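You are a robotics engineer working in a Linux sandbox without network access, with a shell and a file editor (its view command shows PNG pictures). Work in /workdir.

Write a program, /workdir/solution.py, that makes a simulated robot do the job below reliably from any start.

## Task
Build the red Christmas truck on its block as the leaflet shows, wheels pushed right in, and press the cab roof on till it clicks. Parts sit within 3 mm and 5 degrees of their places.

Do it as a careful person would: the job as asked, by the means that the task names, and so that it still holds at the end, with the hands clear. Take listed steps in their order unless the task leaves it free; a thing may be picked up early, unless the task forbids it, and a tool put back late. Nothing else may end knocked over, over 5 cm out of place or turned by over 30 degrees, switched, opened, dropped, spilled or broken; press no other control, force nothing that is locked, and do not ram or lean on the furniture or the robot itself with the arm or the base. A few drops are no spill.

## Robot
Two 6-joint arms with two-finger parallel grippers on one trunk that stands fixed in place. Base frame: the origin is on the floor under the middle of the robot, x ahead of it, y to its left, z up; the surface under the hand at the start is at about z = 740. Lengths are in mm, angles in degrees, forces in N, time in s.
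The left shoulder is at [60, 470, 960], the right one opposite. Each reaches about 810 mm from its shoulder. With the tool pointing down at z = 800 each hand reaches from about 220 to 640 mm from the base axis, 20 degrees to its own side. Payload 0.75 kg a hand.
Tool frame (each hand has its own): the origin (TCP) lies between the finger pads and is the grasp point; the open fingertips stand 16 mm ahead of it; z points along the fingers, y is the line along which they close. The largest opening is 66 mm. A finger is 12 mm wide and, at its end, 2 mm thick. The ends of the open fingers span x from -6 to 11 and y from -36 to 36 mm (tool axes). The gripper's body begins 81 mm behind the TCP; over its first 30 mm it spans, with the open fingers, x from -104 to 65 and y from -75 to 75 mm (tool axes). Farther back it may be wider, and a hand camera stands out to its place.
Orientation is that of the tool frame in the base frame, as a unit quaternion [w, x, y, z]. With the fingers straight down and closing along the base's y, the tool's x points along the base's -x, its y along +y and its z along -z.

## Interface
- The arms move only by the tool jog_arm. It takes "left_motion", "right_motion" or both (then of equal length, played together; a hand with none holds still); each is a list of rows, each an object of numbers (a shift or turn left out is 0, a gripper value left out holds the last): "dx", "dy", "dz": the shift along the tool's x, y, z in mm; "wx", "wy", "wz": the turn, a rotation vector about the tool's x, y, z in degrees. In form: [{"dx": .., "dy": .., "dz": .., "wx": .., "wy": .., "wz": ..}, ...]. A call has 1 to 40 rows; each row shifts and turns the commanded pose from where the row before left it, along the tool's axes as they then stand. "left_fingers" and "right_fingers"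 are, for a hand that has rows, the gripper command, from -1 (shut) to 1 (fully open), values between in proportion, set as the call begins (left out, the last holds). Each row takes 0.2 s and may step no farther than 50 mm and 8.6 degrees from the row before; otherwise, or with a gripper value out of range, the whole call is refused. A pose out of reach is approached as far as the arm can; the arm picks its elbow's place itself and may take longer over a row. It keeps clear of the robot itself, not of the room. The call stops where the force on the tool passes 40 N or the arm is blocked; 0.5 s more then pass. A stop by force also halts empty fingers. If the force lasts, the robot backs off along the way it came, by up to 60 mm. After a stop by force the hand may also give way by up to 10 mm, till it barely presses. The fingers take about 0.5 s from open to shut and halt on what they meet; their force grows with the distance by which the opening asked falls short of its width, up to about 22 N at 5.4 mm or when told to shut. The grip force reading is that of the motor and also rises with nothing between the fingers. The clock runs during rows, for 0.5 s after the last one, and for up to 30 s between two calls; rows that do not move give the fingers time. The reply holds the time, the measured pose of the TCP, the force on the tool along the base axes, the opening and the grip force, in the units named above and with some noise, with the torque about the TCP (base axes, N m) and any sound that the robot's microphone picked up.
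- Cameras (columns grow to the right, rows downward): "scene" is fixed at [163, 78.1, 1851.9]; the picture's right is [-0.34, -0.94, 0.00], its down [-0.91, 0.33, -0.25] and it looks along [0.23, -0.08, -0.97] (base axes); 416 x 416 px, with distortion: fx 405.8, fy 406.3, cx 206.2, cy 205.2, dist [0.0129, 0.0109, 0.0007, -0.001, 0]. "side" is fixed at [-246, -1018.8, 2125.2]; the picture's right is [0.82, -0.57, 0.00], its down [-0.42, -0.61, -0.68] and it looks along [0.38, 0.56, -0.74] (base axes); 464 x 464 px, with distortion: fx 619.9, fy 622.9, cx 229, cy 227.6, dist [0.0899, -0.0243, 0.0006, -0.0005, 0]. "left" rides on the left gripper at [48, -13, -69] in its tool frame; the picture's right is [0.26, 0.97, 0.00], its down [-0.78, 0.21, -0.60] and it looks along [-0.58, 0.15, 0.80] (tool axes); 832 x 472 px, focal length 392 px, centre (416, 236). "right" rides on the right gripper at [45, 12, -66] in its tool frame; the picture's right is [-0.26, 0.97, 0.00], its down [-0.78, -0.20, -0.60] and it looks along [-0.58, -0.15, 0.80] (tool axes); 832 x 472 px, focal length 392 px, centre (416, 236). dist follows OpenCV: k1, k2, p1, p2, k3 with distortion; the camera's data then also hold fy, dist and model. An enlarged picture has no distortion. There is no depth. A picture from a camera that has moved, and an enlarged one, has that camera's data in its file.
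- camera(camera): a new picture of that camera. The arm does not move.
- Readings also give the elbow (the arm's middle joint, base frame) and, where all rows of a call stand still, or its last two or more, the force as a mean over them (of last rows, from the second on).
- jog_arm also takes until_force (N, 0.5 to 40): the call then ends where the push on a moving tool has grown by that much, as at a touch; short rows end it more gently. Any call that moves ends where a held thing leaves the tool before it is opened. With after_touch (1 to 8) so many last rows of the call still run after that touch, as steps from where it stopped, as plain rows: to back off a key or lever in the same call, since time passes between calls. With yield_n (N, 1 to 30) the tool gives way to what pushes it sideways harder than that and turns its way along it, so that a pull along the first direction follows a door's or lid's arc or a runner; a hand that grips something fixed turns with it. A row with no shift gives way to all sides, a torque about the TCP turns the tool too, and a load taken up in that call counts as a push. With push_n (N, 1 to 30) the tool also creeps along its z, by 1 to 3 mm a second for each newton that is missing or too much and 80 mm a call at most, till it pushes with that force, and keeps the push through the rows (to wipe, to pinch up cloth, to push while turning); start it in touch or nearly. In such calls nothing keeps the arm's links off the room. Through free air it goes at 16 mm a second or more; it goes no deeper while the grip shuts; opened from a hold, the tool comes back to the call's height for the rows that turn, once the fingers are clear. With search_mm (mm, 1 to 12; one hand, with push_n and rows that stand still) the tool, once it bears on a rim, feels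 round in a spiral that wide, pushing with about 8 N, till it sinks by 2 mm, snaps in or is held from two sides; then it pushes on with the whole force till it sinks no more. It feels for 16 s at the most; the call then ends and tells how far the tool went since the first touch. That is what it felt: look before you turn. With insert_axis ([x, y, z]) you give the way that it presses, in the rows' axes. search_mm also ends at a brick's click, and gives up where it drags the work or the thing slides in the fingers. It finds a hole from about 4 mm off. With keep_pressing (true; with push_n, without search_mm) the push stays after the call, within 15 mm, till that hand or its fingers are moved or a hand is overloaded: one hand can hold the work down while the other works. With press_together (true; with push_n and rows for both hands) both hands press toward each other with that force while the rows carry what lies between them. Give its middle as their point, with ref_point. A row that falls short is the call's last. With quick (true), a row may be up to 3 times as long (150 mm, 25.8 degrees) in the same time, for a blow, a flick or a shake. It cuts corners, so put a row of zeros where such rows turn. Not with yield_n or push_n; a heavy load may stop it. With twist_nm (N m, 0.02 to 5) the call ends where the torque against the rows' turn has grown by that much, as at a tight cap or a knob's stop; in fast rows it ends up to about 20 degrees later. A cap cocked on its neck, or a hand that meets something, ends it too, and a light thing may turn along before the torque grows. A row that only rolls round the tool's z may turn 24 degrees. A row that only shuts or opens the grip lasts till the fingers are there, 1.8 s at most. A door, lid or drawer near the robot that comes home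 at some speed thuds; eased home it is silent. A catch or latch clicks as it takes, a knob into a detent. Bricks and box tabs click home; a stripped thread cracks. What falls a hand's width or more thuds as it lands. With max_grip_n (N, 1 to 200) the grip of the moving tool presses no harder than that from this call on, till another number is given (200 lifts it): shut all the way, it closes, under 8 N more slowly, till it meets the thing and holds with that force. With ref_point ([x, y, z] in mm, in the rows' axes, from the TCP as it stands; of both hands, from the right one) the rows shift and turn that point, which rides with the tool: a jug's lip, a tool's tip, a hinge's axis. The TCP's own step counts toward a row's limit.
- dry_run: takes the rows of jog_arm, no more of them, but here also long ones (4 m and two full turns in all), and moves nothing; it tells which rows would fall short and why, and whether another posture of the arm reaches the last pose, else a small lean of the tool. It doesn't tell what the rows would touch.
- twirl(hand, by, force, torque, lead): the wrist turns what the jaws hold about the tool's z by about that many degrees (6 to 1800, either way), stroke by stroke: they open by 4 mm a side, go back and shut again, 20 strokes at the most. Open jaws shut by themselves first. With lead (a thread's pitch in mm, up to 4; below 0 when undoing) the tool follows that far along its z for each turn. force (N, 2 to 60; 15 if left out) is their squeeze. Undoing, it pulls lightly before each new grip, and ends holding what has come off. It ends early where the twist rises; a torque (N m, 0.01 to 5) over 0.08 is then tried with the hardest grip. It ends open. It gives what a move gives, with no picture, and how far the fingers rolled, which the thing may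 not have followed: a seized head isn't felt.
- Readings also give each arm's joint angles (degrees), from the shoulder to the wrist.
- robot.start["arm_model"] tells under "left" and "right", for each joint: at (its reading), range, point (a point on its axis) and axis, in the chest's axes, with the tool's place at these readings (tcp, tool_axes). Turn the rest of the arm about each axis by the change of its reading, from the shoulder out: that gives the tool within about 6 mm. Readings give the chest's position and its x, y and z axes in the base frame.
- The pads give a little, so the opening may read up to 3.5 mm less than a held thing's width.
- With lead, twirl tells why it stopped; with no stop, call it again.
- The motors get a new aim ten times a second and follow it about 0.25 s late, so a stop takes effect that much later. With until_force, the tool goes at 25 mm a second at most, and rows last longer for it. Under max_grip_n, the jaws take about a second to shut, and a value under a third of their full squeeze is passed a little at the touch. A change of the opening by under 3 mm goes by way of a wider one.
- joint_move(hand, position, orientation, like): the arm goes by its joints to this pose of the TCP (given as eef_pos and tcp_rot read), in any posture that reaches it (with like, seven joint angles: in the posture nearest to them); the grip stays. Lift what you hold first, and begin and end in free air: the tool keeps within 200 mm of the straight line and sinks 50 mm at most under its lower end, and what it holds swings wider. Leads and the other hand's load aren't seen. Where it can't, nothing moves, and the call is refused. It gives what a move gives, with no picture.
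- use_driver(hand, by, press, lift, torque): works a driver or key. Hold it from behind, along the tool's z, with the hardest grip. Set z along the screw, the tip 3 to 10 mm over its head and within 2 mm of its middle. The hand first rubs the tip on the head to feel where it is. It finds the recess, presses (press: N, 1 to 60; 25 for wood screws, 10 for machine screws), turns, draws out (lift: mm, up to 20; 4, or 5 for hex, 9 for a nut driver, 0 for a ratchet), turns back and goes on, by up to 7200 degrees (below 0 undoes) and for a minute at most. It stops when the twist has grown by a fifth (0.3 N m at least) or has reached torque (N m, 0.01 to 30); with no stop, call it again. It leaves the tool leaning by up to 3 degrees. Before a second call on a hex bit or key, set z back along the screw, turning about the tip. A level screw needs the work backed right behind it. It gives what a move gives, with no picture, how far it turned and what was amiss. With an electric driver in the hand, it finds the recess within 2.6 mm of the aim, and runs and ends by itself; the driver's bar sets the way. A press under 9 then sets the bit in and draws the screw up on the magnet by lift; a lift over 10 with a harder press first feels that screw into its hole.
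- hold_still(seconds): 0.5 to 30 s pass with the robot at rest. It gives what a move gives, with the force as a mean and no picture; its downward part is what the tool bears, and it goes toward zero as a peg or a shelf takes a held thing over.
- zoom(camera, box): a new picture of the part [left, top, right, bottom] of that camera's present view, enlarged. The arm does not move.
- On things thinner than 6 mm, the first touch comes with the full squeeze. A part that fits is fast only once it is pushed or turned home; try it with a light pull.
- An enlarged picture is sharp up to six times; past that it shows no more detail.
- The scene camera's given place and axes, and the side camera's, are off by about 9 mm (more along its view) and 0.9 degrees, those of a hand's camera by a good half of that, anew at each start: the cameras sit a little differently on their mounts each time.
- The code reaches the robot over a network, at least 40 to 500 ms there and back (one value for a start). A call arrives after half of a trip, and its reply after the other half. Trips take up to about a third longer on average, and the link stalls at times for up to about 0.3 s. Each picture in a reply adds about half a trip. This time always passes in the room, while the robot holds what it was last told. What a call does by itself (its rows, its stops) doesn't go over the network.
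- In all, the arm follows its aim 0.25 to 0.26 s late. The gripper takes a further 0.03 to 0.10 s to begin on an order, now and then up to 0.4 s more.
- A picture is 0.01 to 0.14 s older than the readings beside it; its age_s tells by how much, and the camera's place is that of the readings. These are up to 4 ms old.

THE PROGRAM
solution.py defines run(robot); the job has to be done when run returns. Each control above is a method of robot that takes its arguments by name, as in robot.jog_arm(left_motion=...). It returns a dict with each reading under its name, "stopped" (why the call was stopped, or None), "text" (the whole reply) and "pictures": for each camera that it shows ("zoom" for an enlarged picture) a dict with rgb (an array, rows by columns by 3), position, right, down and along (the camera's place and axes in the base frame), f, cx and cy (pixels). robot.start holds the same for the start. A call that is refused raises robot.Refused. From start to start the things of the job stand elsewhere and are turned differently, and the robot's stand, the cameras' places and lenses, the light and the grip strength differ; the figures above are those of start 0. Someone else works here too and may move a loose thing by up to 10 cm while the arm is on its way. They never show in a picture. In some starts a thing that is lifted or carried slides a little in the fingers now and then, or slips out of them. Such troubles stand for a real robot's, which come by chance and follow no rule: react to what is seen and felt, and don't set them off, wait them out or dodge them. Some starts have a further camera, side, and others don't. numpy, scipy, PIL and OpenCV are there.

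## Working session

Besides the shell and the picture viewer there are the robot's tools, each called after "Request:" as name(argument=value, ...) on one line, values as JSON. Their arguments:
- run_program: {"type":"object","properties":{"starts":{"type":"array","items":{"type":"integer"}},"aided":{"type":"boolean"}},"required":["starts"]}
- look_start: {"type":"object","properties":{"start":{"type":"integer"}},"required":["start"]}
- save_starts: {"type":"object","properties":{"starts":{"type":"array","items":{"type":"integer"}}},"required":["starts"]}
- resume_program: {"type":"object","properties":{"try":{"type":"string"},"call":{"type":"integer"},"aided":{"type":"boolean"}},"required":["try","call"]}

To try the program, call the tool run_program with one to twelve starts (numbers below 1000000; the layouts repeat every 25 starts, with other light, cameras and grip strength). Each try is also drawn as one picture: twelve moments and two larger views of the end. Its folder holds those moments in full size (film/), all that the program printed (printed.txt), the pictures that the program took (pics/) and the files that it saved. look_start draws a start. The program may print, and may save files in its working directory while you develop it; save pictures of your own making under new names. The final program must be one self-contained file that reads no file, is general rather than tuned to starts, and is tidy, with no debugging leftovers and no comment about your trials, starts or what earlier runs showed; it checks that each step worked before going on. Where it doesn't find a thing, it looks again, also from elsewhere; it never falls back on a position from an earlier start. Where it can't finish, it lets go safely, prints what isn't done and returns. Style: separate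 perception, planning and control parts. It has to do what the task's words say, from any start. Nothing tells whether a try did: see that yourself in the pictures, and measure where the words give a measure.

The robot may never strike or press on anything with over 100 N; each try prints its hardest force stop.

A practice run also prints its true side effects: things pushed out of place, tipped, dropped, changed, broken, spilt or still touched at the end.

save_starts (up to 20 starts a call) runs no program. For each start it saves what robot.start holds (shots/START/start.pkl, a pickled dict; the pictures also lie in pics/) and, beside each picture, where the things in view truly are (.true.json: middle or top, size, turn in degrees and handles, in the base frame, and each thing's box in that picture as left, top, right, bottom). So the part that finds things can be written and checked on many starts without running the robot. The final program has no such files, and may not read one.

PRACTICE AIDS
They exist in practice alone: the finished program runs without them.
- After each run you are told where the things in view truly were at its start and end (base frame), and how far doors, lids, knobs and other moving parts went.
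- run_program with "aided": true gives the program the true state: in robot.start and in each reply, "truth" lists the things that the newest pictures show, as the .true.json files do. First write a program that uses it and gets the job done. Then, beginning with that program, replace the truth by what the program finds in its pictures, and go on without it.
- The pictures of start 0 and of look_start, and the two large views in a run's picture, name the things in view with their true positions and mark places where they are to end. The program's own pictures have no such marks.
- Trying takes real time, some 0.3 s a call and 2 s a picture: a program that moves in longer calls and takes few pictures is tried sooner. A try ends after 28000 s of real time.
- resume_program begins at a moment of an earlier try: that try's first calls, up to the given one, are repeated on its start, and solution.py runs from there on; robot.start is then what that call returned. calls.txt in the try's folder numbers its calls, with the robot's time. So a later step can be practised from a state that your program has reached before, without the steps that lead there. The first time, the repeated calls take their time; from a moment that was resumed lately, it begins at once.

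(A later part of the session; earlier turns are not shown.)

```bash
cd /workdir && cat src/50_planning.py
```

```text
# ======================================================================================
# Planning
# ======================================================================================

NEVER = 1e3
PICK_PLAY, RELEASE_PLAY = 11.0, 6.0
TALLEST_LOOSE = 112
STAND_OFF = 45
VIEW_DISTANCE = 215
ATTITUDES = np.array([turn(heading * Z) @ turn((180 - tilt) * Y) @ turn(roll * Z)
                      for tilt in range(0, 61, 10) for heading in range(0, 360 if tilt else 1, 20)
                      for roll in range(0, 360, 30)])


def apply_all(poses, points):
    return points @ np.swapaxes(poses[..., :3, :3], -1, -2) + poses[..., None, :3, 3]


def cloud(shape, step):
    return np.vstack([shape.skin(step)[0], shape.edges[::max(1, round(step / EDGE_STEP)), :3],
                      shape.corners])


class Relief:
    """The height of what stands on the bench, in cells of 1 mm, grown by several margins."""

    CORNER, CELLS = np.array([-330, -620]), (900, 1300)
    MARGINS = np.array([0, 1, 2, 3, 5, 8, 12, 18])
    FINE = 8

    def __init__(self, bodies):
        self.height = np.full(self.CELLS, -9, np.float32)
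        for body in bodies:
            for solid in body.shape.bulk:
                if solid.material != TABLE:
                    self._paint(solid, body.pose)
        grown, self.layers = np.round(self.height * self.FINE).astype(np.int16), []
        for margin in range(self.MARGINS[-1] + 1):
            if margin in self.MARGINS:
                self.layers.append(grown.ravel())
            kernel = cv2.getStructuringElement((cv2.MORPH_CROSS, cv2.MORPH_RECT)[margin % 2], (3, 3))
            grown = np.maximum(grown + self.FINE, cv2.dilate(grown, kernel) + self.FINE * (margin % 2))

    def _paint(self, solid, where):
        corners = apply(where, solid.corners)
        flat = corners[:, :2] - self.CORNER
        low = np.clip(np.floor(flat.min(0)).astype(int), 0, self.CELLS)
        high = np.clip(np.ceil(flat.max(0)).astype(int) + 1, 0, self.CELLS)
        x, y = np.ogrid[low[0]:high[0], low[1]:high[1]]
        x, y = x + self.CORNER[0], y + self.CORNER[1]
        top = np.full(high - low, corners[:, 2].max())
        for a, b, c, d in solid.planes @ inv(where):
            if c > 0.05:
                top = np.minimum(top, -(a * x + b * y + d) / c)
        for a, b, d in ConvexHull(corners[:, :2]).equations:
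            top[a * x + b * y + d > 0] = -99
        window = self.height[low[0]:high[0], low[1]:high[1]]
        np.maximum(window, top, out=window)

    def _cells(self, points):
        cell = np.clip(np.rint(points[..., :2] - self.CORNER), 0, np.subtract(self.CELLS, 1)).astype(int)
        return cell[..., 0] * self.CELLS[1] + cell[..., 1]

    def under(self, points):
        return self.height.ravel()[self._cells(points)]

    def clearance(self, clouds):
        """For each cloud of points the widest margin that it keeps, or -1."""
        cells, z = self._cells(clouds), clouds[..., 2] * self.FINE
        near = np.nonzero(z < self.layers[-1][cells])
        rows, cells, z = near[0], cells[near], z[near]
        out = np.full(len(clouds), self.MARGINS[-1])
        for layer, less in zip(self.layers[::-1], [*self.MARGINS[-2::-1], -1]):
            near = z < layer[cells]
            rows, cells, z = rows[near], cells[near], z[near]
            out[rows] = less
        return out


class Planner:
    """Chooses grips and ways for one hand."""

    def __init__(self, hand):
        self.hand = hand
        self.finger = finger_shape(1)
        fine, coarse = cloud(self.finger, 3), cloud(self.finger, 7)
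        self.tip_cloud = fine[fine[:, 2] > 0]
        self.finger_cloud = np.vstack([self.tip_cloud, coarse[coarse[:, 2] <= 0]])
        self.body_cloud = cloud(hand.gripper.shape, 12)
        self._holds = {}

    def fingers(self, points, openings):
        one = points + np.multiply.outer(openings, Y / 2)[..., None, :]
        return np.concatenate([one, one * (1, -1, 1)], -2)

    def room(self, relief, tools, opening, load=None):
        """Clearance of the whole gripper, and of what it carries, at these tool poses."""
        points = [self.fingers(self.finger_cloud, opening), self.body_cloud]
        if load is not None:
            points.append(apply(load.local, cloud(load.shape, 6)))
        return relief.clearance(apply_all(np.asarray(tools), np.vstack(points)))

    def holds(self, kind, row):
        """Whether only the pads touch the part in this grip."""
        if (kind, row) not in self._holds:
            points = apply(inv(kind.grips[row, 0]), kind.shape.edges[:, :3])
            beside = np.c_[points[:, 0], np.abs(points[:, 1]) - kind.widths[row] / 2 - 1.5, points[:, 2]]
            self._holds[kind, row] = (self.finger.distance(beside).min() > -0.6
                                      and self.hand.gripper.shape.distance(points).min() > 3)
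        return self._holds[kind, row]

    def posture_cost(self, tools):
        """How awkward these tool poses are for the arm and for its camera."""
        cost = np.full(tools.shape[:-2], NEVER)
        chosen = tools[..., 2, 2] < -0.25
        tools = tools[chosen]
        joints, spare = self.hand.model.inverse(tools)
        gaze = angle(tools[:, :3, :3] @ self.hand.camera.local[:3, 2], -Z)
        cost[chosen] = (np.interp(spare, (0.5, 3, 8, 20), (20, 10, 3, 0), left=NEVER)
                        + np.interp(joints[:, 2], (20, 35), (5, 0))
                        + (angle(tools[:, :3, 2], -Z) / 40) ** 2 + (np.maximum(gaze - 40, 0) / 25) ** 2
                        + 6 * np.abs(tools[:, 2, 1]) + np.maximum(np.abs(joints[:, 3]) - 100, 0) / 10)
        return cost

    def room_cost(self, relief, tools, widths, play):
        """How tight it is for the gripper at these tool poses, and just above them."""
        fingers = np.concatenate([self.fingers(self.tip_cloud, widths), self.fingers(
            self.finger_cloud, np.minimum(widths + play, WIDEST))], -2)
        body = apply_all(tools, self.body_cloud)
        elbow, wrist = self.hand.model.elbow_and_wrist(self.hand.model.inverse(tools)[0])
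        forearm = wrist[:, None] + np.linspace(0, 0.6, 12)[:, None] * (elbow - wrist)[:, None] - 55 * Z
        off_board = (np.abs(body[..., 1]) > 345) & (body[..., 2] < 40)
        return (np.interp(relief.clearance(apply_all(tools, fingers)), (0, 1, 2, 3, 5), (25, 8, 3, 1, 0), left=NEVER)
                + np.interp(relief.clearance(np.concatenate([body, forearm], 1)), (1, 2, 3, 5, 8, 12),
                            (25, 14, 9, 4, 1.5, 0), left=NEVER)
                + 10 * off_board.any(1))

    def way_out(self, relief, tool, opening, part):
        """The direction in which the open hand best backs off from a part, or comes to it."""
        steps = np.array([3, 6, 10, 16, 24, 34, STAND_OFF])
        fingers = self.fingers(self.finger_cloud[self.finger_cloud[:, 2] > -30], opening)
        best, best_score = Z, -np.inf
        for rise, aside in itertools.product((0, 0.3, 0.6, 1, -1.5), (0, -12, 12, -25, 25)):
            way = unit(rise * Z - (1 - rise) * tool[:3, :3] @ rot(aside * X)[:, 2])
            tools = np.array([pose(way * step) @ tool for step in steps])
            to_part = part.shape.distance(apply_all(inv(part.pose) @ tools, fingers).reshape(-1, 3))
            to_part = np.minimum(to_part.reshape(len(steps), -1).min(1), 4)
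            score = (np.min(self.room(relief, tools, opening) - steps / 12, initial=3)
                     + to_part.min() + 2 * np.minimum(to_part, 2.8).sum() - abs(rise) - abs(aside) / 30
                     - NEVER * (way[2] < 0.25 or self.hand.model.inverse(tools[-1], ease=True)[1] < 0))
            if score > best_score:
                best, best_score = way, score
        return best

    def way_in(self, relief, tool, height=0):
        """An offset of about this height from a pose, at which the hand and its load have room all round."""
        offsets = np.array([(x, y, z) for z in range(10, 130, 10) for x in (0, -7, 7) for y in (0, -7, 7)])
        tools = np.array([pose(offset) @ tool for offset in offsets])
        room = self.room(relief, tools, self.hand.opening, self.hand.held)
        return offsets[np.argmin(norm(offsets - height * Z, axis=1) + 30 * np.maximum(5 - room, 0)
                                 + NEVER * (self.hand.model.inverse(tools, ease=True)[1] < 0))]

    def best_of(self, relief, tools, opening, costs=0.0, play=0.0):
        """The index of the easiest of these tool poses, or None."""
        costs = costs + self.posture_cost(tools)
        chosen = np.argsort(costs)[:150]
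        chosen = chosen[costs[chosen] < NEVER]
        if not len(chosen):
            return None
        costs = costs[chosen] + self.room_cost(relief, tools[chosen], np.full(len(chosen), opening), play)
        return chosen[costs.argmin()] if costs.min() < NEVER else None

    def best_goal(self, relief, goals):
        """The easiest of these poses for the part as it is held, or None."""
        part = self.hand.held
        if not goals:
            return None
        places, costs = (np.array(column) for column in zip(*goals))
        twins = part.kind.twins
        tools = (places[:, None] @ np.linalg.inv(part.local @ twins)).reshape(-1, 4, 4)
        best = self.best_of(relief, tools, self.hand.opening, np.repeat(costs, len(twins)), RELEASE_PLAY - 2)
        if best is None:
            return None
        part.relabel(twins[best % len(twins)])
        return places[best // len(twins)]

    def pointing(self, relief, point, target, axis, wish, opening):
        """An easy pose that has a point of the tool at the target and an axis of it about as wished."""
        tools = pose(target) @ ATTITUDES @ pose(-point)
        best = self.best_of(relief, tools, opening, (angle(tools[:, :3, :3] @ axis, wish) / 12) ** 2
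                            + np.abs(self.hand.model.inverse(tools)[0][:, 5] - self.hand.joints[5]) / 90)
        return None if best is None else tools[best]

    def _ladder(self, joints):
        """Postures each a rung higher: straight up, or from the shoulder where that is out of reach."""
        model, rungs = self.hand.model, [joints]
        while model.forward(rungs[-1])[2, 3] < 420 and len(rungs) < 30:
            higher, spare = model.inverse(pose(20 * Z) @ model.forward(rungs[-1]), ease=True)
            rungs.append(higher if spare > 0 else rungs[-1] - (0, 2, 0, 0, 0, 0))
        return np.array(rungs), model.forward(np.array(rungs))[:, 2, 3]

    def route(self, relief, goal, opening):
        """Postures that lead up, across and down to the goal, clear of everything."""
        hand = self.hand
        (up, up_heights), (down, down_heights) = self._ladder(hand.joints), self._ladder(goal)
        ends = hand.model.forward(np.array([hand.joints, goal]))
        distance, turning = gap(*ends)
        far = distance > 70 or turning > 30
        enough = 18 if far else min(8, self.room(relief, ends, opening, hand.held).min())
        lowest = np.vstack([self.body_cloud, [16 * Z]] + (
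            [apply(hand.held.local, hand.held.shape.corners)] if hand.held else []))
        for height in range(0, 420, 20):
            a, b = up[:np.searchsorted(up_heights, height) + 1], down[:np.searchsorted(down_heights, height) + 1]
            count = int(np.abs((b[-1] - a[-1]) * (1, 1, 1, 0.4, 0.4, 0.25)).max() / 1.5) + 2
            tools = hand.model.forward(np.linspace(a[-1], b[-1], count))
            if far and apply_all(tools, lowest)[..., 2].min() < TALLEST_LOOSE:
                continue
            if self.room(relief, tools, opening, hand.held).min() >= max(enough, 1):
                break
        return np.vstack([a, b[::-1]])


def clearest_sight(part, screens, shoulder, used=()):
    """A new direction, on the side of this shoulder, in which a camera sees most of a part's edges."""
    points = apply(part.pose, part.shape.edges[::3, :3])
    outward = unit((part.middle - shoulder) * (1, 1, 0))

    def merit(way):
        eye = part.middle - VIEW_DISTANCE * way
        shown = cast(screens, eye, unit(points - eye))[0] > norm(points - eye, axis=1) - 1.5
        return (shown.mean() + 0.3 * np.abs(way @ part.pose[:3, :3]).min()
                + sum(min(angle(way, other), 40) / 80 for other in used))

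    return max((unit(rot(heading * Z) @ outward - dip * Z)
                for heading in range(-45, 46, 15) for dip in (0.7, 1, 1.4, 2.5)[:4 if used else 3]), key=merit)


class Stance:
    """What each grip costs one hand while a part is at one pose. Tightness is worked out on demand."""

    def __init__(self, planner, relief, kind, where, cost, play, grips, lead_in=None):
        self.planner, self.relief, self.kind, self.where = planner, relief, kind, where
        self.play, self.grips, self.lead_in = play, grips, lead_in
        self.by_twin = (planner.posture_cost(where @ grips) + cost).astype(np.float32)
        self.costs = self.by_twin.min(1)
        self.checked = self.costs >= NEVER

    def check(self, rows):
        rows = rows[~self.checked[rows]]
        row, twin = np.nonzero(self.by_twin[rows] < NEVER)
        row = rows[row]
        for k in range(0, len(row), 100):
            r, t = row[k:k + 100], twin[k:k + 100]
            tools = self.where @ self.grips[r, t]
            cost = self.planner.room_cost(self.relief, tools, self.kind.widths[r], self.play)
            if self.lead_in is not None:
                cost = np.maximum(cost, self.planner.room_cost(
                    self.relief, pose(self.lead_in) @ tools, self.kind.widths[r], self.play))
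            self.by_twin[r, t] += cost
        self.costs[rows] = self.by_twin[rows].min(1) + [
            0 if self.planner.holds(self.kind, r) else NEVER for r in rows]
        self.checked[rows] = True

    def grip(self, row):
        return self.grips[row, self.by_twin[row].argmin()]


class Carry:
    """One pick and place: which hand, the grip on the part as it lies, and as it is put down."""

    def __init__(self, pick, place, row, cost):
        self.hand = pick.planner.hand
        self.pick_grip, self.place_grip = pick.grip(row), place.grip(row)
        self.square_grip = pick.kind.grips[row, pick.by_twin[row].argmin() % len(pick.kind.twins)]
        self.width, self.goal, self.cost = pick.kind.widths[row], place.where, cost


def cheapest_carries(picks, rests, places, legs):
    """The cheapest chain of so many carries. Each argument has a row of stances per pose, one per hand."""
    layers = [picks] + [rests] * (legs - 1) + [places]
    grip_costs = picks[0][0].kind.costs
    for _ in range(400):
        tables = [np.array([[stance.costs for stance in row] for row in layer]) for layer in layers]
        arriving = [tables[-1]]
        for table in tables[-2:0:-1]:
            onward = (table + arriving[0].min(0) + grip_costs).min((1, 2))
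            arriving.insert(0, table + onward[:, None, None])
        carries, here, settled = [], 0, True
        for leg in range(legs):
            total = tables[leg][here] + arriving[leg].min(0) + grip_costs
            if total.min() >= NEVER:
                return None
            side, row = np.unravel_index(total.argmin(), total.shape)
            there = arriving[leg][:, side, row].argmin()
            pair = layers[leg][here][side], layers[leg + 1][there][side]
            carries.append(Carry(*pair, row, total.min()))
            if not (pair[0].checked[row] and pair[1].checked[row]):
                settled = False
                both = pair[0].costs + pair[1].costs + grip_costs + NEVER * (pair[0].checked & pair[1].checked)
                rows = np.argsort(both)[:80 // pair[0].grips.shape[1] + 1]
                for stance in pair:
                    stance.check(rows[both[rows] < NEVER])
            here = there
        if settled:
            return carries
    return None


def rest_poses(kind, relief, rests=None):
    """Poses in which the part may be put down on free spots of the board, with their costs."""
    free = cv2.distanceTransform((np.abs(relief.height) < 0.5).astype(np.uint8), cv2.DIST_L2, 5)
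    spots = []
    for _ in range(10):
        cell = np.unravel_index(free.argmax(), free.shape)
        spots.append(np.r_[cell + relief.CORNER, 0])
        cv2.circle(free, (int(cell[1]), int(cell[0])), 55, 0, -1)
    points, out = cloud(kind.shape, 5), []
    for up, cost in rests or kind.rests:
        sweep = 360 // len(kind.twins) if abs(up @ kind.axis) > 0.9 else 360
        for spot, yaw in itertools.product(spots, range(0, sweep, 30)):
            where = pose(spot, rot(yaw * Z) @ swing(up, Z)) @ pose(-kind.shape.middle)
            where[2, 3] -= apply(where, points)[:, 2].min()
            footprint = apply(where, points) * (1, 1, 0) + 5.5 * Z
            if relief.under(footprint).min() > -1 and relief.clearance(footprint[None])[0] >= 5:
                out.append((where, cost))
    return out


def entries(seat):
    """Poses in which a part may be let go in its seat, with their costs.

    Where the fingers have no room or the arm no reach, a part need only be a little way in, and
    a thin one may lean. It slides the rest of the way, or is pressed home.
    """
    shape = seat.kind.shape
    out = [(pose(-seat.way * short) @ seat.pose, 0.7 * short)
           for short in np.linspace(0, min(7, seat.depth - 5), 4)]
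    if seat.kind in (BED_SIDE, RAIL, TAILGATE):
        along = Y if seat.kind is TAILGATE else X
        pivot = pose((shape.low[2] + 2.5) * Z)
        for lean, pitch in itertools.product((-8, -4, 0, 4, 8), (-2, 0, 2)):
            tipped = pivot @ turn(lean * along + pitch * np.cross(Z, along)) @ inv(pivot)
            out.append((out[3][0] @ tipped, 5 + abs(lean) + 3 * abs(pitch)))
    return out


def plan_carries(planners, relief, part, goals, lead_in=None):
    """The cost of bringing a part to one of the goals, and the carries that it takes.

    If one grip won't do, the part is put down on the board in between.
    """
    kind = part.kind

    def stances(poses, *more):
        return [[Stance(planner, relief, kind, where, cost, *more) for planner in planners]
                for where, cost in poses]

    take_costs = kind.take_costs
    for failed in part.failed_grips:
        apart = twist_between(failed, kind.takes.reshape(-1, 4, 4)).reshape(*kind.takes.shape[:2], 6)
        take_costs = take_costs + 6 * np.exp(-np.sum((apart / 20) ** 2, -1))
    picks = stances([(part.pose, take_costs)], PICK_PLAY, kind.takes)
    places = stances(goals, RELEASE_PLAY, kind.grips, lead_in)
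    plans, rests = [(NEVER, [])], None
    for legs in (1, 2, 3) if places else ():
        if any(cost < 14 * legs for cost, _ in plans):
            break
        if legs == 2:
            rests = stances(rest_poses(kind, relief), PICK_PLAY, kind.grips)
        carries = cheapest_carries(picks, rests, places, legs) if legs == 1 or rests else None
        if carries:
            plans.append((carries[0].cost + 8 * (legs - 1), carries))
    return min(plans, key=lambda plan: plan[0])


def plan_to_seat(planners, things, part, seat):
    relief = Relief([body for body in things if body is not part])
    lead_in = None
    if seat.kind is WHEEL:
        lead_in = -seat.way * (seat.depth + 6)
        tyre = cloud(WHEEL.shape, 5)
        tyre = apply(seat.pose, tyre[tyre[:, 1] < 0])
        if relief.clearance(np.array([tyre + share * lead_in for share in (0.3, 0.65, 1)])).min() < 2:
            return NEVER, []
    frailty = 25 * (part.kind.costs[:, None] >= FRAIL)
    goals = [(where, cost + frailty) for where, cost in entries(seat)]
    return plan_carries(planners, relief, part, goals, lead_in)


def plan_aside(planners, things, part, spots):
    """A plan to put a part down away from the truck and from these spots."""
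    relief = Relief([body for body in things if body is not part])
    away = [(where, cost) for where, cost in rest_poses(part.kind, relief)
            if min(norm(where[:3, 3] - spot) for spot in spots) > 120
            and abs(where[1, 3]) > 115 and where[2, 2] > 0.9]
    return plan_carries(planners, relief, part, away)


def next_carry(planners, world, seat):
    """The part to move next for this seat, its carry, and whether that ends in the seat.

    A loose part that is in the way is first put aside. Returns None if nothing helps.
    """
    spot = seat.pose[:3, 3]
    options = []
    for part in sorted((part for part in world.loose if part.kind is seat.kind),
                       key=lambda part: norm(part.middle - spot * (1, 4, 1))):
        cost, carries = plan_to_seat(planners, world.things, part, seat)
        options.append((cost + 12 * len(options), part, carries, len(carries) == 1))
        if cost < 16:
            break
    if not options:
        return None
    cost, wanted = min(options, key=lambda option: option[0])[:2]
    for other in world.loose if cost > 30 else ():
        if other is wanted or min(norm(other.middle - spot), norm(other.middle - wanted.middle)) > 150:
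            continue
        things = [body for body in world.things if body is not other]
        if plan_to_seat(planners, things, wanted, seat)[0] < min(cost - 12, NEVER):
            first, carries = plan_aside(planners, world.things, other, (spot, wanted.middle))
            if carries:
                then = plan_to_seat(planners, things + [Part(other.kind, carries[-1].goal)], wanted, seat)[0]
                options.append((first + 8 + 10 * other.times_aside + then, other, carries, False))
    cost, part, carries, is_last = min(options, key=lambda option: option[0])
    return (part, carries[0], is_last) if cost < NEVER else None
```

```bash
cd /workdir && cat src/28_kinds.py
```

```text
PAD = np.array([3.9, 0, 13])
WIDEST = 66.0
DECK = 36.0
LEANS = tuple(range(-70, 71, 10))
FINE_LEANS = tuple(range(-65, 66, 5))
ALL_ROUND = tuple(range(-180, 180, 15))
FRAIL = 8
SKEWS, ASKEW = (-5, 0, 5), (0, -10, 10, -20, 20)


def pinches(points, closing, width, leans=LEANS, skews=(0,), cost=0.0, up=Z, depth=0.0):
    """Ways to grip across `closing` at these points: (tool pose in the part, width, cost).

    The tool comes from `up`, leans about the closing line and is skewed out of square with it.
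    The point lies `depth` behind the pads.
    """
    out = []
    for point, lean, skew, side in itertools.product(points, leans, skews, (1, -1)):
        z = rot(lean * closing) @ -up
        tool = pose(point, np.stack([np.cross(side * closing, z), side * closing, z], 1))
        out.append((tool @ turn(skew * X) @ pose(depth * Z - PAD), width, cost + 0.25 * abs(skew)))
    return out


class Kind:
    """One sort of part: its shape, the turns that leave it the same, its grips and its rests.

    `grips` has a row for each way to hold it and a column for each of those turns. A thin part
    squares itself up between the pads, so `takes` adds columns in which it is taken askew. A
    rest is the part's own direction that points up, with a cost for putting it down like that.
    `button` is where a fingertip may press it home. A frail grip serves only to turn it over.
    `lookalike` is a turn after which it is easily taken for the same.
    """

    def __init__(self, name, shape, axis, folds, grips, rests, button, askew=(0,), lookalike=None):
        self.name, self.shape, self.axis, self.rests, self.button = name, shape, axis, rests, button
        self.lookalike = lookalike
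        self.is_round = folds > 2
        self.guides = ([shape.high * axis] if axis is Y else
                       [(0.7 * x, 0.5 * y, shape.low[2]) for x, y, _ in (shape.low, shape.high)])
        self.twins = np.array([turn(axis * 360 * k / folds) for k in range(folds)])
        tools, self.widths, self.costs = (np.array(column) for column in zip(*grips))
        self.grips = self.twins @ tools[:, None]
        self.takes = np.hstack([self.grips @ pose(PAD, rot(skew * X)) @ pose(-PAD) for skew in askew])
        self.take_costs = np.repeat(0.4 * np.abs(askew), folds)


def wheel_kind():
    grips = pinches([(0, -8.5, 0)], X, 46, leans=range(-90, 91, 10), depth=3)
    grips += pinches([(0, -6.5, 0)], X, 46, leans=range(-90, -19, 10), cost=3)
    grips = [(tool, width, cost + 4 * abs(tool[1, 2] - 0.4)) for tool, width, cost in grips]
    return Kind("wheel", wheel_shape(), Y, 24, grips, [(Z, 2), (Y, 0)], (0, -15, 0))


def hood_kind():
    grips = (pinches([(-28, 0, 19)], Y, 50, cost=1)
             + pinches([(0, 0, 27.5)], Y, 49, leans=(-10, 0, 10), cost=7))
    return Kind("hood", hood_shape(), Z, 2, grips, [(Z, 0)], (0, 0, 37.5), (0, -10, 10))


def cab_kind():
    grips = (pinches([(0, 0, 55)], X, 56, leans=ALL_ROUND)
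             + pinches([(0, y, 55) for y in (-22, 22)], X, 56, cost=3))
    return Kind("cab", cab_shape(), Z, 2, grips, [(Z, 0)], (0, 0, 80), (0, -10, 10))


def roof_kind():
    grips = (pinches([(0, 0, 8)], X, 57.4, leans=ALL_ROUND)
             + pinches([(0, 25, 8)], X, 57.4, cost=3))
    return Kind("roof", roof_shape(), Z, 2, grips, [(Z, 0)], (0, 0, 14))


def plate_kind(name, shape):
    half, top = shape.high[1:]
    corners = [(0, y, top - 5) for y in (7 - half, 0, half - 7)]
    grips = (pinches(corners, X, 5.8, leans=FINE_LEANS, skews=SKEWS)
             + pinches([(0, 0, top - 6)], Y, 2 * half, skews=(-10, 0, 10), cost=1))
    for side in (1, -1):
        grips += pinches([(3.8 * side, 0, top - 5)], Y, 2 * half, leans=side * np.arange(45, 91, 5), cost=3)
    return Kind(name, shape, Z, 1, grips, [(X, 0), (-X, 0), (Z, 2)], (0, 0, top))


def bed_side_kind():
    grips = (pinches([(0, -15, 5)], X, 62.5, leans=range(-180, 180, 10), cost=FRAIL)
             + pinches([(x, 0, 17) for x in (-40, 40)], Z, 34, leans=ALL_ROUND, up=Y, cost=2))
    for out in rot(np.outer((0, -30, 30, -50, 50), Y)) @ Z:
        grips += pinches([31 * out + (0, -17, -10)], out, 6.5, leans=range(-50, 51, 10), up=-Y, cost=FRAIL)
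    for x in (-50, -38, 0, 38, 50):
        grips += pinches([(x, 0, 26 if x else 30)], Y, 13.8, leans=FINE_LEANS, skews=SKEWS,
                         cost=(x / 45) ** 2)
    return Kind("bed side", bed_side_shape(), Z, 1, grips, [(Z, 0), (-Y, 0)], (0, 0, 34), ASKEW)


def rail_kind():
    grips = (pinches([(x, 5.8, 31.7) for x in (-42, 42)], X, 9.6, leans=range(-70, -19, 5), cost=FRAIL, depth=1.2)
             + pinches([(x, 5.8, 1.9) for x in (-42, 42)], X, 9.6, leans=range(-150, -119, 10), cost=FRAIL, depth=2)
             + pinches([(x, 0.5, 17.5) for x in (-26, 0, 26)], Z, 22.7, up=Y, cost=1)
             + pinches([(42, 0, 25)], Y, 11.6, leans=FINE_LEANS, skews=SKEWS, cost=1))
    for x in (0, 26):
        grips += pinches([(x, 0, 24)], Y, 5.8, leans=FINE_LEANS, skews=SKEWS, cost=x / 50)
    return Kind("stake rail", rail_shape(), Z, 2, grips, [(Z, 2), (Y, 0), (-Z, 9)], (0, 0, 29), ASKEW,
                pose(35 * Z, rot(180 * X)))


def tree_kind():
    grips = (pinches([(0, 0, 50)], X, 33, leans=range(0, 151, 10), depth=5)
             + pinches([(0, 0, 74)], X, 25, leans=range(0, 121, 10), depth=5, cost=1))
    return Kind("tree", tree_shape(), Z, 24, grips, [(Z, 0), (unit((1, 0, -0.114)), 4)], None)


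KINDS = (WHEEL, CAB, HOOD, ROOF, GRILLE, BED_SIDE, TAILGATE, TREE, RAIL) = (
    wheel_kind(), cab_kind(), hood_kind(), roof_kind(), plate_kind("grille", grille_shape()),
    bed_side_kind(), plate_kind("tailgate", tailgate_shape()), tree_kind(), rail_kind())
PRESS_FORCES = {WHEEL: 6, ROOF: 14}
WEIGHTS = {CAB: 2.6, HOOD: 0.9, ROOF: 0.5, BED_SIDE: 0.4}
HOLDERS = {GRILLE: [pose((-25, 245, 2))], TAILGATE: [pose((45, 260, 2))],
           RAIL: [pose((100, y, 16)) for y in (195, -195)], TREE: [pose((130, y, 2)) for y in (265, -265)]}
CHOCKS, CHOCK_WIDTH = np.array([(x, 135, 4.6) for x in (-155, -115, -75, -35)]), 6.7


class Seat(Frame):
    """A part's place on the truck. The part goes in along `way`, guided for the last `depth`."""

    def __init__(self, name, kind, local, chassis, depth, on=None):
        super().__init__(local, chassis)
        self.name, self.kind, self.depth, self.on = name, kind, depth, on
        self.on_host = None if on is None else inv(on.local) @ local
        self.part, self.is_done, self.has_clicked = None, False, False
        self.presses = self.rejections = 0

    @property
    def way(self):
        return self.pose[:3, :3] @ (Y if self.kind is WHEEL else -Z)

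    def expect_sliding(self):
        """The part has been let go or pressed, so it may be anywhere between where it was and home."""
        part, (proud, _, turned) = self.part, self.misfit(self.part.pose)
        home = min(self.pose @ self.kind.twins, key=lambda twin: gap(twin, part.pose)[1])
        part.pose = pose(-0.3 * max(proud, 0) * self.way) @ home
        slide = np.r_[self.way @ part.pose[:3, :3], 0, 0, 0] * (0.8 + 0.4 * abs(proud))
        part.spread = part.spread + np.outer(slide, slide)
        part.loosen(0.6, 0.3, 1 + 0.7 * turned, 1)

    def misfit(self, where):
        """For a part at this pose: how far it stands proud, how far aside, and how far turned."""
        local, middle = inv(self.pose) @ where, self.kind.shape.middle
        offset = apply(where, middle) - apply(self.pose, middle)
        if self.kind.is_round:
            turned = angle(local[:3, :3] @ self.kind.axis, self.kind.axis)
        else:
            turned = norm(rotvec(local @ self.kind.twins), axis=1).min()
        return -offset @ self.way, norm(np.cross(offset, self.way)), turned

    def holds(self, where):
        """Whether a part at this pose has entered it, if only part of the way."""
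        proud, beside, turned = self.misfit(where)
        return -3 < proud < self.depth - 1.5 and beside < 4 and turned < 12


def truck_seats(chassis):
    """The seats in the order of the leaflet."""
    sides = (("left", 1, rot(180 * Z)), ("right", -1, np.eye(3)))
    wheels = [Seat(f"{end} {name} wheel", WHEEL, pose((x, 42 * sign, -9), facing), chassis, 22)
              for name, sign, facing in sides for end, x in (("front", -82), ("rear", 72))]
    cab = Seat("cab", CAB, pose((-17, 0, 0)), chassis, 12)
    beds = [Seat(f"{name} bed side", BED_SIDE, pose((72, 35 * sign, 0), facing), chassis, 12)
            for name, sign, facing in sides]
    return [*wheels, cab, Seat("hood", HOOD, pose((-82, 0, 0)), chassis, 12),
            Seat("roof", ROOF, pose((-17, 0, 72)), chassis, 8, on=cab),
            Seat("grille", GRILLE, pose((-122, 0, -10)), chassis, 10), *beds,
            Seat("tailgate", TAILGATE, pose((122, 0, -10)), chassis, 10),
            Seat("rear tree", TREE, pose((98, 0, -9)), chassis, 9),
            Seat("front tree", TREE, pose((46, 0, -9)), chassis, 9),
            *[Seat(f"{name} stake rail", RAIL, bed.local @ pose(32.2 * Z), chassis, 13.5, on=bed)
              for (name, _, _), bed in zip(sides, beds)]]
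```

```bash
cd /workdir && cat dev/hook.py && cat runs/029_start63/printed.txt | head -40 && grep -n -E "PLAN|carry|FIT|land|peck|slide|MISHAP" runs/029_start63/log.txt | head -60
```

```text
# development logging, appended to the sources
import time as _t, sys as _s, traceback as _tb, glob, json
_s.path.insert(0,'/workdir/dev')
np.set_printoptions(precision=1,suppress=True,linewidth=170)
exec('def overlay'+open('/workdir/dev/lib.py').read().split('def overlay')[1].split('def plot')[0])
exec('NAMES'+open('/workdir/dev/plan.py').read().split('NAMES',1)[1].split('if __name__')[0])
_log=open('log.txt','w'); _G={'t':0,'n':0}
def say(*a): print(f"{_G['t']:6.1f}",re.sub(r' +',' ',' '.join(map(str,a))),file=_log,flush=True)
def wrap(cls,name):
    def deco(g):
        f=getattr(cls,name); setattr(cls,name,lambda s,*a,**k:g(f,s,*a,**k))
    return deco
@wrap(Arm,'take')
def _(f,s,r):
    _G['t']=r['time']; odd=[l for l in r['text'].split('\n') if l and not l.startswith(('time:','left_','right_','chest','left joints allow','right joints allow','stops so far'))]
    if odd: say('  TEXT',odd)
    return f(s,r)
@wrap(Arm,'follow')
def _(f,s,*a,**k):
    f(s,*a,**k)
    if not s.aim_is_known: say('  OFF',s.miss(),s.wanted,s.hand.joints,s.reply[s.hand.side+'_contact_force'])
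@wrap(Arm,'creep')
def _(f,s,g,**k):
    r=f(s,g,**k); say('  creep',r,(s.hand.tool.pose-g)[:3,3]); return r
@wrap(Worker,'_slide_in')
def _(f,s,*a): r=f(s,*a); say('  peck',r); return r
@wrap(World,'shift_bench')
def _(f,s,m): f(s,m); say('BENCH',m[:3,3],rotvec(m),s.bench.pose[:3,3])
@wrap(Arm,'land')
def _(f,s,g,w,p):
    f(s,g,w,p); say('  land',(apply(s.hand.tool.pose,p)-apply(g,p)).ravel())
@wrap(Arm,'grip')
def _(f,s):
    m=twist_between(s.hand.model.forward(s.wanted),s.hand.tool.pose); f(s); say('  grip',s.hand.opening,m[:3])
@wrap(Eyes,'look')
def _(f,s,h,sub=None,**k):
    T=sub.local if sub else None; ok=f(s,h,sub,**k); F=s.fit; _G['n']+=1; tag=[x.name for x in _tb.extract_stack() if x.name not in('_','<lambda>')][-1]; c=s.world.chassis
    cv2.imwrite(f"L{_G['n']:03}_{tag}.jpg",overlay(F.views[0],F.outlines,1)[...,::-1])
    say(f"  L{_G['n']} {tag} b{F.support(s.world.board)[0]:.2f} t{norm(h.model.trim[:3,3]):.1f} c{c.match or 0:.2f}/{c.doubt:.1f}",f'{ok} {sub.match or 0:.2f}/{sub.doubt:.1f} {twist_between(T,sub.local)}' if sub else ''); return ok
@wrap(Seat,'misfit')
def _(f,s,w):
    r=f(s,w); tag=_s._getframe(2).f_code.co_name
    if tag in('check','fit') and r[1]+r[2]>1e-3: say('  misfit',tag,s.name,np.array(r))
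    return r
@wrap(Worker,'press')
def _(f,s,seat): say('PRESS',seat.name); return f(s,seat)
@wrap(Mishap,'__init__')
def _(f,s,*a): say('MISHAP',*a); f(s,*a)
exec('def report'+open('/workdir/dev/sv.py').read().split('def report')[1].split('ims=[]')[0])
def _draw(W,v,tag):
    F=Fit([v],W.parts+[W.board,W.chassis,W.leaflet,W.divider],W.things,{Frame():[1]*6}); F.trace(300); [o.find_edges(3) for o in F.outlines]; _G['n']+=1
    cv2.imwrite(f"L{_G['n']:03}_{tag}.jpg",overlay(v,F.outlines,1)[...,::-1])
def _pt(p): return f"{p.name}{'?'*int(p.is_doubtful)} {p.middle.round()} up{p.pose[2,:3]} {p.match or 0:.2f}"
@wrap(Surveyor,'_find_parts')
def _(f,s,v):
    W=s.world; old=list(W.parts); save_state((W,v),f"sv{_G['n']}.pkl"); t0=_t.process_time(); f(s,v); dt=_t.process_time()-t0; _draw(W,v,'survey')
    say(f"SURVEY L{_G['n']} {dt:.0f}s",report(W,truth_of(int(os.getcwd().split('start')[-1]))) if not old else f"lost {[_pt(p) for p in old if p not in W.parts]} new {[_pt(p) for p in W.parts if p not in old]} lacks {[k.name for k in KINDS if W.lacks(k)]}")
_rc=reconsider
def reconsider(W,p,V):
    if 'robot' in _G: save_state((W,p,V),f"in{_G['n']}.pkl")
    a=_pt(p); t0=_t.process_time(); ok=_rc(W,p,V); dt=_t.process_time()-t0; [_draw(W,v,'inspect') for v in V]; say(f"INSPECT L{_G['n']} {dt:.0f}s",a,'->',_pt(p)); return ok
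_nc=next_carry
def next_carry(pl,w,seat):
    t0=_t.process_time(); r=_nc(pl,w,seat); say('==',seat.name,f'{_t.process_time()-t0:.1f}s',r and f'{r[0].name} {r[0].middle.round()} cost {r[1].cost:.0f} {describe(r[1],seat if r[2] else None)}'); return r
import pickle as _pk
REC=[]; _G['calls']=0
class _Rob:
    def __init__(s,r): s._r=r; s.start=r.start; s.Refused=r.Refused
    def __getattr__(s,n):
        f=getattr(s._r,n)
        def g(**k):
            _G['calls']+=1; return f(**k)
        return g
@wrap(Arm,'_rows')
def _(f,s,c): _G['cmd']=np.array(c); return f(s,c)
@wrap(Arm,'_jog')
def _(f,s,rows,*a,**k):
    q0=s.hand.joints
    try: f(s,rows,*a,**k)
    finally: REC.append(dict(k='jog',side=s.hand.side,t=_G['t'],q0=q0,cmd=_G.pop('cmd',None),want=s.wanted,q=s.hand.joints,F=s.reply[s.hand.side+'_contact_force'],T=s.hand.tool.pose,tag=[x.name for x in _tb.extract_stack() if x.name not in('_','<lambda>')][-6:]))
@wrap(Eyes,'look')
def _(f,s,h,sub=None,**k):
    ok=f(s,h,sub,**k); REC.append(dict(k='look',side=h.side,t=_G['t'],q=h.joints,T=h.tool.pose,n=_G['n'])); return ok
def _names():
    d={n:v for n,v in globals().items() if isinstance(v,type) and v.__module__==__name__}
    for i,k in enumerate(KINDS): d[f'K{i}']=k; d[f'S{i}']=k.shape
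    d['robot']=_G.get('robot'); return d
def save_state(job,path):
    ids={id(v):n for n,v in _names().items() if v is not None}
    class P(_pk.Pickler):
        def persistent_id(s,o): return ids.get(id(o))
    if hasattr(job,'eyes'): job.eyes.fit=job.eyes.last_view=None
    P(open(path,'wb')).dump(job)
def load_state(path):
    d=_names()
    class U(_pk.Unpickler):
        def persistent_load(s,n): return d[n]
    return U(open(path,'rb')).load()
@wrap(Job,'move_something')
def _(f,s,seat):
    save_state(s,f"ck{_G['calls']}.pkl"); say('CK',_G['calls']); _pk.dump(REC,open('rec.pkl','wb')); return f(s,seat)
_dr=drag
def drag(arms,shift,force):
    T=[a.hand.tool.pose for a in arms]
    try: _dr(arms,shift,force)
    finally: say('DRAG',shift,*[((a.hand.tool.pose-t)[:3,3],rotvec(a.hand.tool.pose@inv(t)),a.hand.opening) for a,t in zip(arms,T)])
_run=run
def run(robot):
    robot=_G['robot']=_Rob(robot)
    try:
        if 'RESUME' in globals():
            job=load_state(RESUME); job.draws=getattr(job,'draws',0); [setattr(x,n,getattr(x,n,0)) for x in job.world.seats for n in('rejections','has_clicked')]; job.get_ready=lambda:0; _G['calls']=int(RESUME.split('ck')[-1][:-4]); del job.get_ready; Job.get_ready=lambda s:0; job.build()
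        else: _run(robot)
    except BaseException: say('CRASH',_tb.format_exc()); print('CRASH',_tb.format_exc()[-500:])
    finally:
        import resource; say('END cpu',round(_t.process_time()),'MB',resource.getrusage(0).ru_maxrss//1000); _pk.dump(REC,open('rec.pkl','wb'))
At the rear left wheel: the wheel is no longer where it was.
At the rear left wheel: the fingers met something on the way to the wheel.
At the rear left wheel: the fingers met something on the way to the wheel.
At the rear left wheel: the bed side is no longer where it was.
At the rear left wheel: the fingers met something on the way to the wheel.
At the rear left wheel: the wheel won't go into its place.
At the rear left wheel: the fingers met something on the way to the wheel.
At the rear left wheel: the bed side lies otherwise than it seemed.
At the rear left wheel: the wheel is no longer where it was.
At the rear left wheel: the wheel won't go into its place.
At the rear left wheel: the wheel lies otherwise than it seemed.
At the rear left wheel: the wheel lies otherwise than it seemed.
Not done: rear left wheel, front right wheel, rear right wheel, cab, hood, roof, grille, left bed side, right bed side, tailgate, rear tree, front tree, left stake rail, right stake rail.
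14:  92.8  land [0.1 0.1 0.2]
17: 103.5  peck True
31: 152.9 MISHAP the wheel is no longer where it was
41: 219.5 MISHAP the fingers met something on the way to the wheel
46: 238.8 MISHAP the fingers met something on the way to the wheel
50: 250.1 MISHAP the bed side is no longer where it was
57: 297.7 MISHAP the fingers met something on the way to the wheel
76: 394.6  land [-0.1 1.7 2. ]
79: 401.1  peck False
82: 418.6  land [-1.2 0.5 1.6]
85: 425.1  peck False
90: 450.6  land [-1. 0.2 1.7]
93: 457.5  peck False
97: 476.3  land [-0.8 0.9 1.9]
100: 482.9  peck False
104: 500.9  land [-0. -0.2 1.2]
107: 507.9  peck False
111: 526.1  land [-0.8 1.4 2.8]
114: 533.1  peck False
118: 552.2  land [-1.1 0.1 1.6]
121: 559.3  peck False
125: 577.3  land [-0.6 1.4 1.9]
128: 584.2  peck False
132: 596.6  land [0.5 0.5 0.6]
135: 603.8  peck False
139: 622.7  land [-1.5 2. 3.9]
142: 629.9  peck False
144: 631.6 MISHAP the wheel won't go into its place
155: 674.2 MISHAP the fingers met something on the way to the wheel
159: 687.2 MISHAP the bed side lies otherwise than it seemed
164: 705.4 MISHAP the wheel is no longer where it was
185: 832.1  land [-0.2 -1. 1.9]
188: 838.6  peck False
191: 854.8  land [-0.4 -0.1 1.7]
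194: 861.3  peck False
199: 885.3  land [-0.4 0.6 2. ]
202: 891.9  peck False
206: 908.9  land [-0.5 -0.2 1.8]
209: 915.4  peck False
213: 927.1  land [-0.6 -0.7 0.7]
216: 933.6  peck False
220: 951.5  land [-0.8 -0.9 2.9]
223: 958.0  peck False
227: 976.0  land [-1.4 -1.7 1.6]
230: 982.6  peck False
234:1000.4  land [-1.9 -2.3 2.1]
237:1006.9  peck False
241:1025.0  land [-0.8 -1.7 0.4]
244:1031.5  peck False
248:1049.6  land [-1. 0.1 3.9]
251:1056.3  peck False
253:1058.0 MISHAP the wheel won't go into its place
265:1095.3 MISHAP the wheel lies otherwise than it seemed
274:1125.5 MISHAP the wheel lies otherwise than it seemed
```

```bash
cd /workdir && cat src/26_bench.py src/35_world.py; ls shots/13 shots/13/pics 2>/dev/null
```

```text
def gripper_shape(camera_y):
    """The gripper behind its fingers: bar, motor, wrist and the two cameras."""
    bracket = [(x, y, z) for y in (-24, 24)
               for x, z in ((-34, -118), (-34, -139), (-70, -143), (-108, -121), (-100, -99))]
    return Shape([box((-2.5, 0, -91), (45, 152, 24), ROBOT), box((1, 0, -102), (72, 40, 4), ROBOT),
                  box((-8, 0, -120), (54, 50, 36), ROBOT), Solid(bracket, ROBOT),
                  box((35, camera_y, -89), (34, 10, 10), ROBOT),
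                  box((54, camera_y, -79), (24, 24, 26), ROBOT, bevel=5),
                  lathe((0, 0, 0), -Z, [(138, 25), (148, 36), (235, 38)], ROBOT, sides=10)])


def link_shape(length, radius):
    return Shape([lathe((0, 0, 0), Z, [(-radius, radius), (length, radius)], ROBOT, sides=8)])


def table_shape():
    return Shape([box((184, 120, -19), (800, 1200, 20), TABLE)])


def platform_shape():
    """What the arms stand on, in the robot's base frame, with the margin that the robot keeps."""
    return Shape([box((0, 0, 800), (366, 1200, 100), ROBOT)])


def divider_shape():
    return Shape([box((0, 0, 26.5), (210, 6, 53), WOOD), box((0, 0, 6), (100, 30, 12), SHADE)])


def leaflet_shape():
    return Shape([Solid([(x, y, z) for y in (-210, 210) for x, z in ((-130, 0), (130, 0), (0, 290))],
                        WHITE)])


# ======================================================================================
# Perception: what is known of the arms and the bench
# ======================================================================================

class ArmModel:
    """Where the tool truly is for the joint angles that the motors read.

    The errors are a twist of the base, a twist of the tool and the offsets of the four middle
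    joints. They are learnt from every picture in which the hand's camera finds the board.
    """

    SPREAD = np.array([14, 14, 16, 0.7, 0.7, 1.3, 2, 2, 2, 0.7, 0.7, 2.5, 0.8, 0.8, 3, 1.8])
    SCATTER = np.diag([0.35, 0.35, 0.35, 0.12, 0.12, 0.12]) ** 2

    def __init__(self, chain, bench):
        self.chain, self.bench, self.base = chain, bench, np.eye(4)
        self.errors = np.zeros(len(self.SPREAD))
        self.covariance = np.diag(self.SPREAD ** 2)
        self.sightings = []
        self.trim = np.eye(4)

    def terms(self, errors):
        return (twisted(np.eye(4), errors[:6]) @ self.base, twisted(np.eye(4), errors[6:12]),
                np.r_[0, errors[12:], 0])

    def _forward(self, joints, errors):
        base, tool, offsets = self.terms(errors)
        return base @ self.chain.forward(joints + offsets) @ tool

    def forward(self, joints):
        return self.bench.pose @ self._forward(joints, self.errors) @ self.trim

    def inverse(self, where, ease=False):
        base, tool, offsets = self.terms(self.errors)
        where = inv(self.bench.pose @ base) @ where @ inv(tool @ self.trim)
        joints, spare = self.chain.inverse(self.chain.eased(where) if ease else where)
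        joints = joints - offsets
        return joints, np.minimum(spare, self.chain.spare(joints))

    def elbow_and_wrist(self, joints):
        base, _, offsets = self.terms(self.errors)
        return [apply(self.bench.pose @ base, point)
                for point in self.chain.elbow_and_wrist(joints + offsets)]

    @property
    def shoulder(self):
        return apply(self.bench.pose @ self.terms(self.errors)[0], self.chain.shoulder)

    def _slopes(self, joints):
        here = self._forward(joints, self.errors)
        return np.stack([twist_between(here, self._forward(joints, self.errors + 0.01 * step)) / 0.01
                         for step in np.eye(len(self.errors))], -1)

    def uncertainty(self, joints):
        slopes = self._slopes(joints)
        return slopes @ self.covariance @ slopes.T + self.SCATTER

    def learn(self, joints, seen, information):
        weight = information @ np.linalg.inv(np.eye(6) + self.SCATTER @ information)
        self.sightings.append((joints, seen, weight))
        all_joints, all_seen, weights = (np.array(column) for column in zip(*self.sightings))
        for _ in range(3):
            slopes = self._slopes(all_joints)
            miss = twist_between(self._forward(all_joints, self.errors), all_seen)
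            surprise = np.einsum("ni,nij,nj->n", miss, weights, miss)
            pull = np.einsum("nik,nij,n->nkj", slopes, weights, 1 / (1 + surprise / (20 + 3 * np.median(surprise))))
            self.covariance = np.linalg.inv(np.diag(self.SPREAD ** -2) + np.einsum("nkj,njl->kl", pull, slopes))
            self.errors = self.errors + self.covariance @ (
                np.einsum("nkj,nj->k", pull, miss) - self.errors / self.SPREAD ** 2)
        self.trim = inv(self._forward(joints, self.errors)) @ seen


def tool_reading(reply, side):
    turning = Rotation.from_quat(np.roll(reply[f"{side}_tcp_rot"], -1))
    return pose(reply[f"{side}_eef_pos"], turning.as_matrix())


class Hand:
    """The state of one arm, with the bodies by which it hides things from the cameras."""

    def __init__(self, side, start, bench):
        self.side = side
        self.sign = 1 if side == "left" else -1
        chest = pose(start["chest position"], squared_up(np.array(start["chest axes"]).T))
        self.chain = Chain(start["arm_model"][side], chest)
        self.model = ArmModel(self.chain, bench)
        self.given_mount = inv(tool_reading(start, side)) @ camera_pose(start["pictures"][side])
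        self.tool = Frame(parent=bench)
        self.camera = Frame(self.given_mount, self.tool)
        self.gripper = Body("gripper", gripper_shape(-13 * self.sign), parent=self.tool)
        self.fingers = [Body("finger", finger_shape(s, 0.6), parent=self.tool) for s in (1, -1)]
        self.links = [Body("link", link_shape(length, 50), parent=bench)
                      for length in (self.chain.upper, self.chain.fore)]
        self.bodies = [*self.fingers, self.gripper, *self.links]
        self.joints = self.opening = self.held = None
        self.take(start)

    def take(self, reply):
        self.opening = reply[f"{self.side}_grip_width"]
        for finger, sign in zip(self.fingers, (1, -1)):
            finger.local = pose(sign * self.opening / 2 * Y)
        self.joints = self.chain.inverse(tool_reading(reply, self.side))[0]
        self.place()

    def place(self):
        self.tool.pose = self.model.forward(self.joints)
        points = [self.model.shoulder, *self.model.elbow_and_wrist(self.joints)]
        for link, a, b in zip(self.links, points, points[1:]):
            link.pose = pose(a, swing(Z, unit(b - a)))


def spread_about(centre, axes, deviations):
    """Covariance of a body's twist from deviations along and about some axes through a point of it."""
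    lever = np.cross(centre, axes.T).T * RAD
    root = np.block([[axes, lever], [0 * axes, axes]]) * deviations
    return root @ root.T


class Movable(Body):
    """A body that may move, with the covariance of its pose and how well it matched when last seen."""

    def __init__(self, name, shape, where):
        super().__init__(name, shape, where)
        self.spread = np.zeros((6, 6))
        self.match = None
        self.loosen(0.2, 0.05, 0.05, 0.1)

    def loosen(self, across, up, tip, swivel):
        self.spread = self.spread + spread_about(self.shape.middle, self.pose[:3, :3].T,
                                                 (across, across, up, tip, tip, swivel))

    @property
    def doubt(self):
        """By about how far a point of it may be off."""
        return np.sqrt(np.diag(self.spread) @ np.repeat((1, (self.shape.radius * RAD) ** 2), 3) / 2)


class Part(Movable):
    def __init__(self, kind, where):
        super().__init__(kind.name, kind.shape, where)
        self.kind = kind
        self.seat = None
        self.failed_grips = []
        self.is_doubtful, self.times_aside = False, 0

    def relabel(self, twin):
        """Turns its axes in a way that leaves the part the same."""
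        back = np.kron(np.eye(2), twin[:3, :3].T)
        self.local, self.spread = self.local @ twin, back @ self.spread @ back.T

    def settle_in_grip(self, grip):
        """The pads square it up and bring it midway between them."""
        self.local = pose(PAD, swing(self.local[:3, :3] @ grip[:3, 1], Y)) @ pose(-PAD) @ self.local
        self.local = pose(-apply(self.local @ grip, PAD) * Y) @ self.local
        self.spread = np.zeros((6, 6))

    def loosen_in_grip(self, shift, lean):
        pads = inv(self.local) @ pose(PAD)
        self.spread = self.spread + spread_about(pads[:3, 3], pads[:3, :3],
                                                 (shift, 0.5 * shift, shift, 0.7 * lean, lean, 0.4 * lean))


class World:
    """Everything in the frame of the board. What stays put when the board slides rides on `bench`."""

    def __init__(self, start):
        self.bench = Frame()
        self.table = Body("table", table_shape(), parent=self.bench)
        self.platform = Body("platform", platform_shape(), parent=self.bench)
        self.divider = Body("divider", divider_shape(), pose((-15, -348, -9)), self.bench)
        self.leaflet = Body("leaflet", leaflet_shape(), pose((375, 0, -9)), self.bench)
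        self.scene_camera = Frame(parent=self.bench)
        self.hands = [Hand(side, start, self.bench) for side in ("left", "right")]
        self.board = Body("board", board_shape())
        self.chassis = Movable("chassis", chassis_shape(), pose(DECK * Z))
        self.seats = truck_seats(self.chassis)
        self.parts = []
        self.needs_survey = True

    def place_robot(self, base):
        self.platform.local = base
        for hand in self.hands:
            hand.model.base = base
            hand.place()

    def seat_part(self, seat, part):
        part.attach(seat.parent)
        seat.part, part.seat, seat.presses, seat.has_clicked = part, seat, 0, False
        for other in self.seats:
            if other.on is seat:
                other.parent, other.local = part, other.on_host

    def unseat(self, part):
        if part.seat:
            part.seat.part, part.seat.is_done, part.seat = None, False, None
        part.attach(None)

    def forget(self, part):
        self.unseat(part)
        self.parts.remove(part)
        self.needs_survey = True

    def shift_bench(self, motion):
        """The board has slid, so that seen from it all else has moved like this."""
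        self.bench.local = motion @ self.bench.local
        for part in self.loose:
            if np.any(np.abs(part.middle[:2]) > self.board.shape.high[:2]):
                part.local = motion @ part.local
            part.loosen(1, 0.5, 1, 1)

    @property
    def loose(self):
        return [part for part in self.parts if part.parent is None]

    def lacks(self, kind):
        return sum(part.kind is kind for part in self.parts) < sum(seat.kind is kind for seat in self.seats)

    def jostle_truck(self, share=1.0):
        """After a touch the chassis may have shifted between its fences, and the parts on it."""
        self.chassis.loosen(1.2 * share, 0, 0, 1.3 * share)
        for part in self.parts:
            if part.seat:
                part.loosen(0.3 * share, 0, 0, 0.2 * share)

    @property
    def things(self):
        return [self.table, self.platform, self.board, self.divider, self.leaflet, self.chassis,
                *self.parts]

    @property
    def arms(self):
        return [body for hand in self.hands for body in hand.bodies]

    @property
    def scenery(self):
        return self.things + self.arms
shots/13:
pics
start.pkl

shots/13/pics:
000_left.json
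000_left.png
000_left.true.json
000_right.json
000_right.png
000_right.true.json
000_scene.json
000_scene.png
000_scene.true.json
000_side.json
000_side.png
000_side.true.json
```

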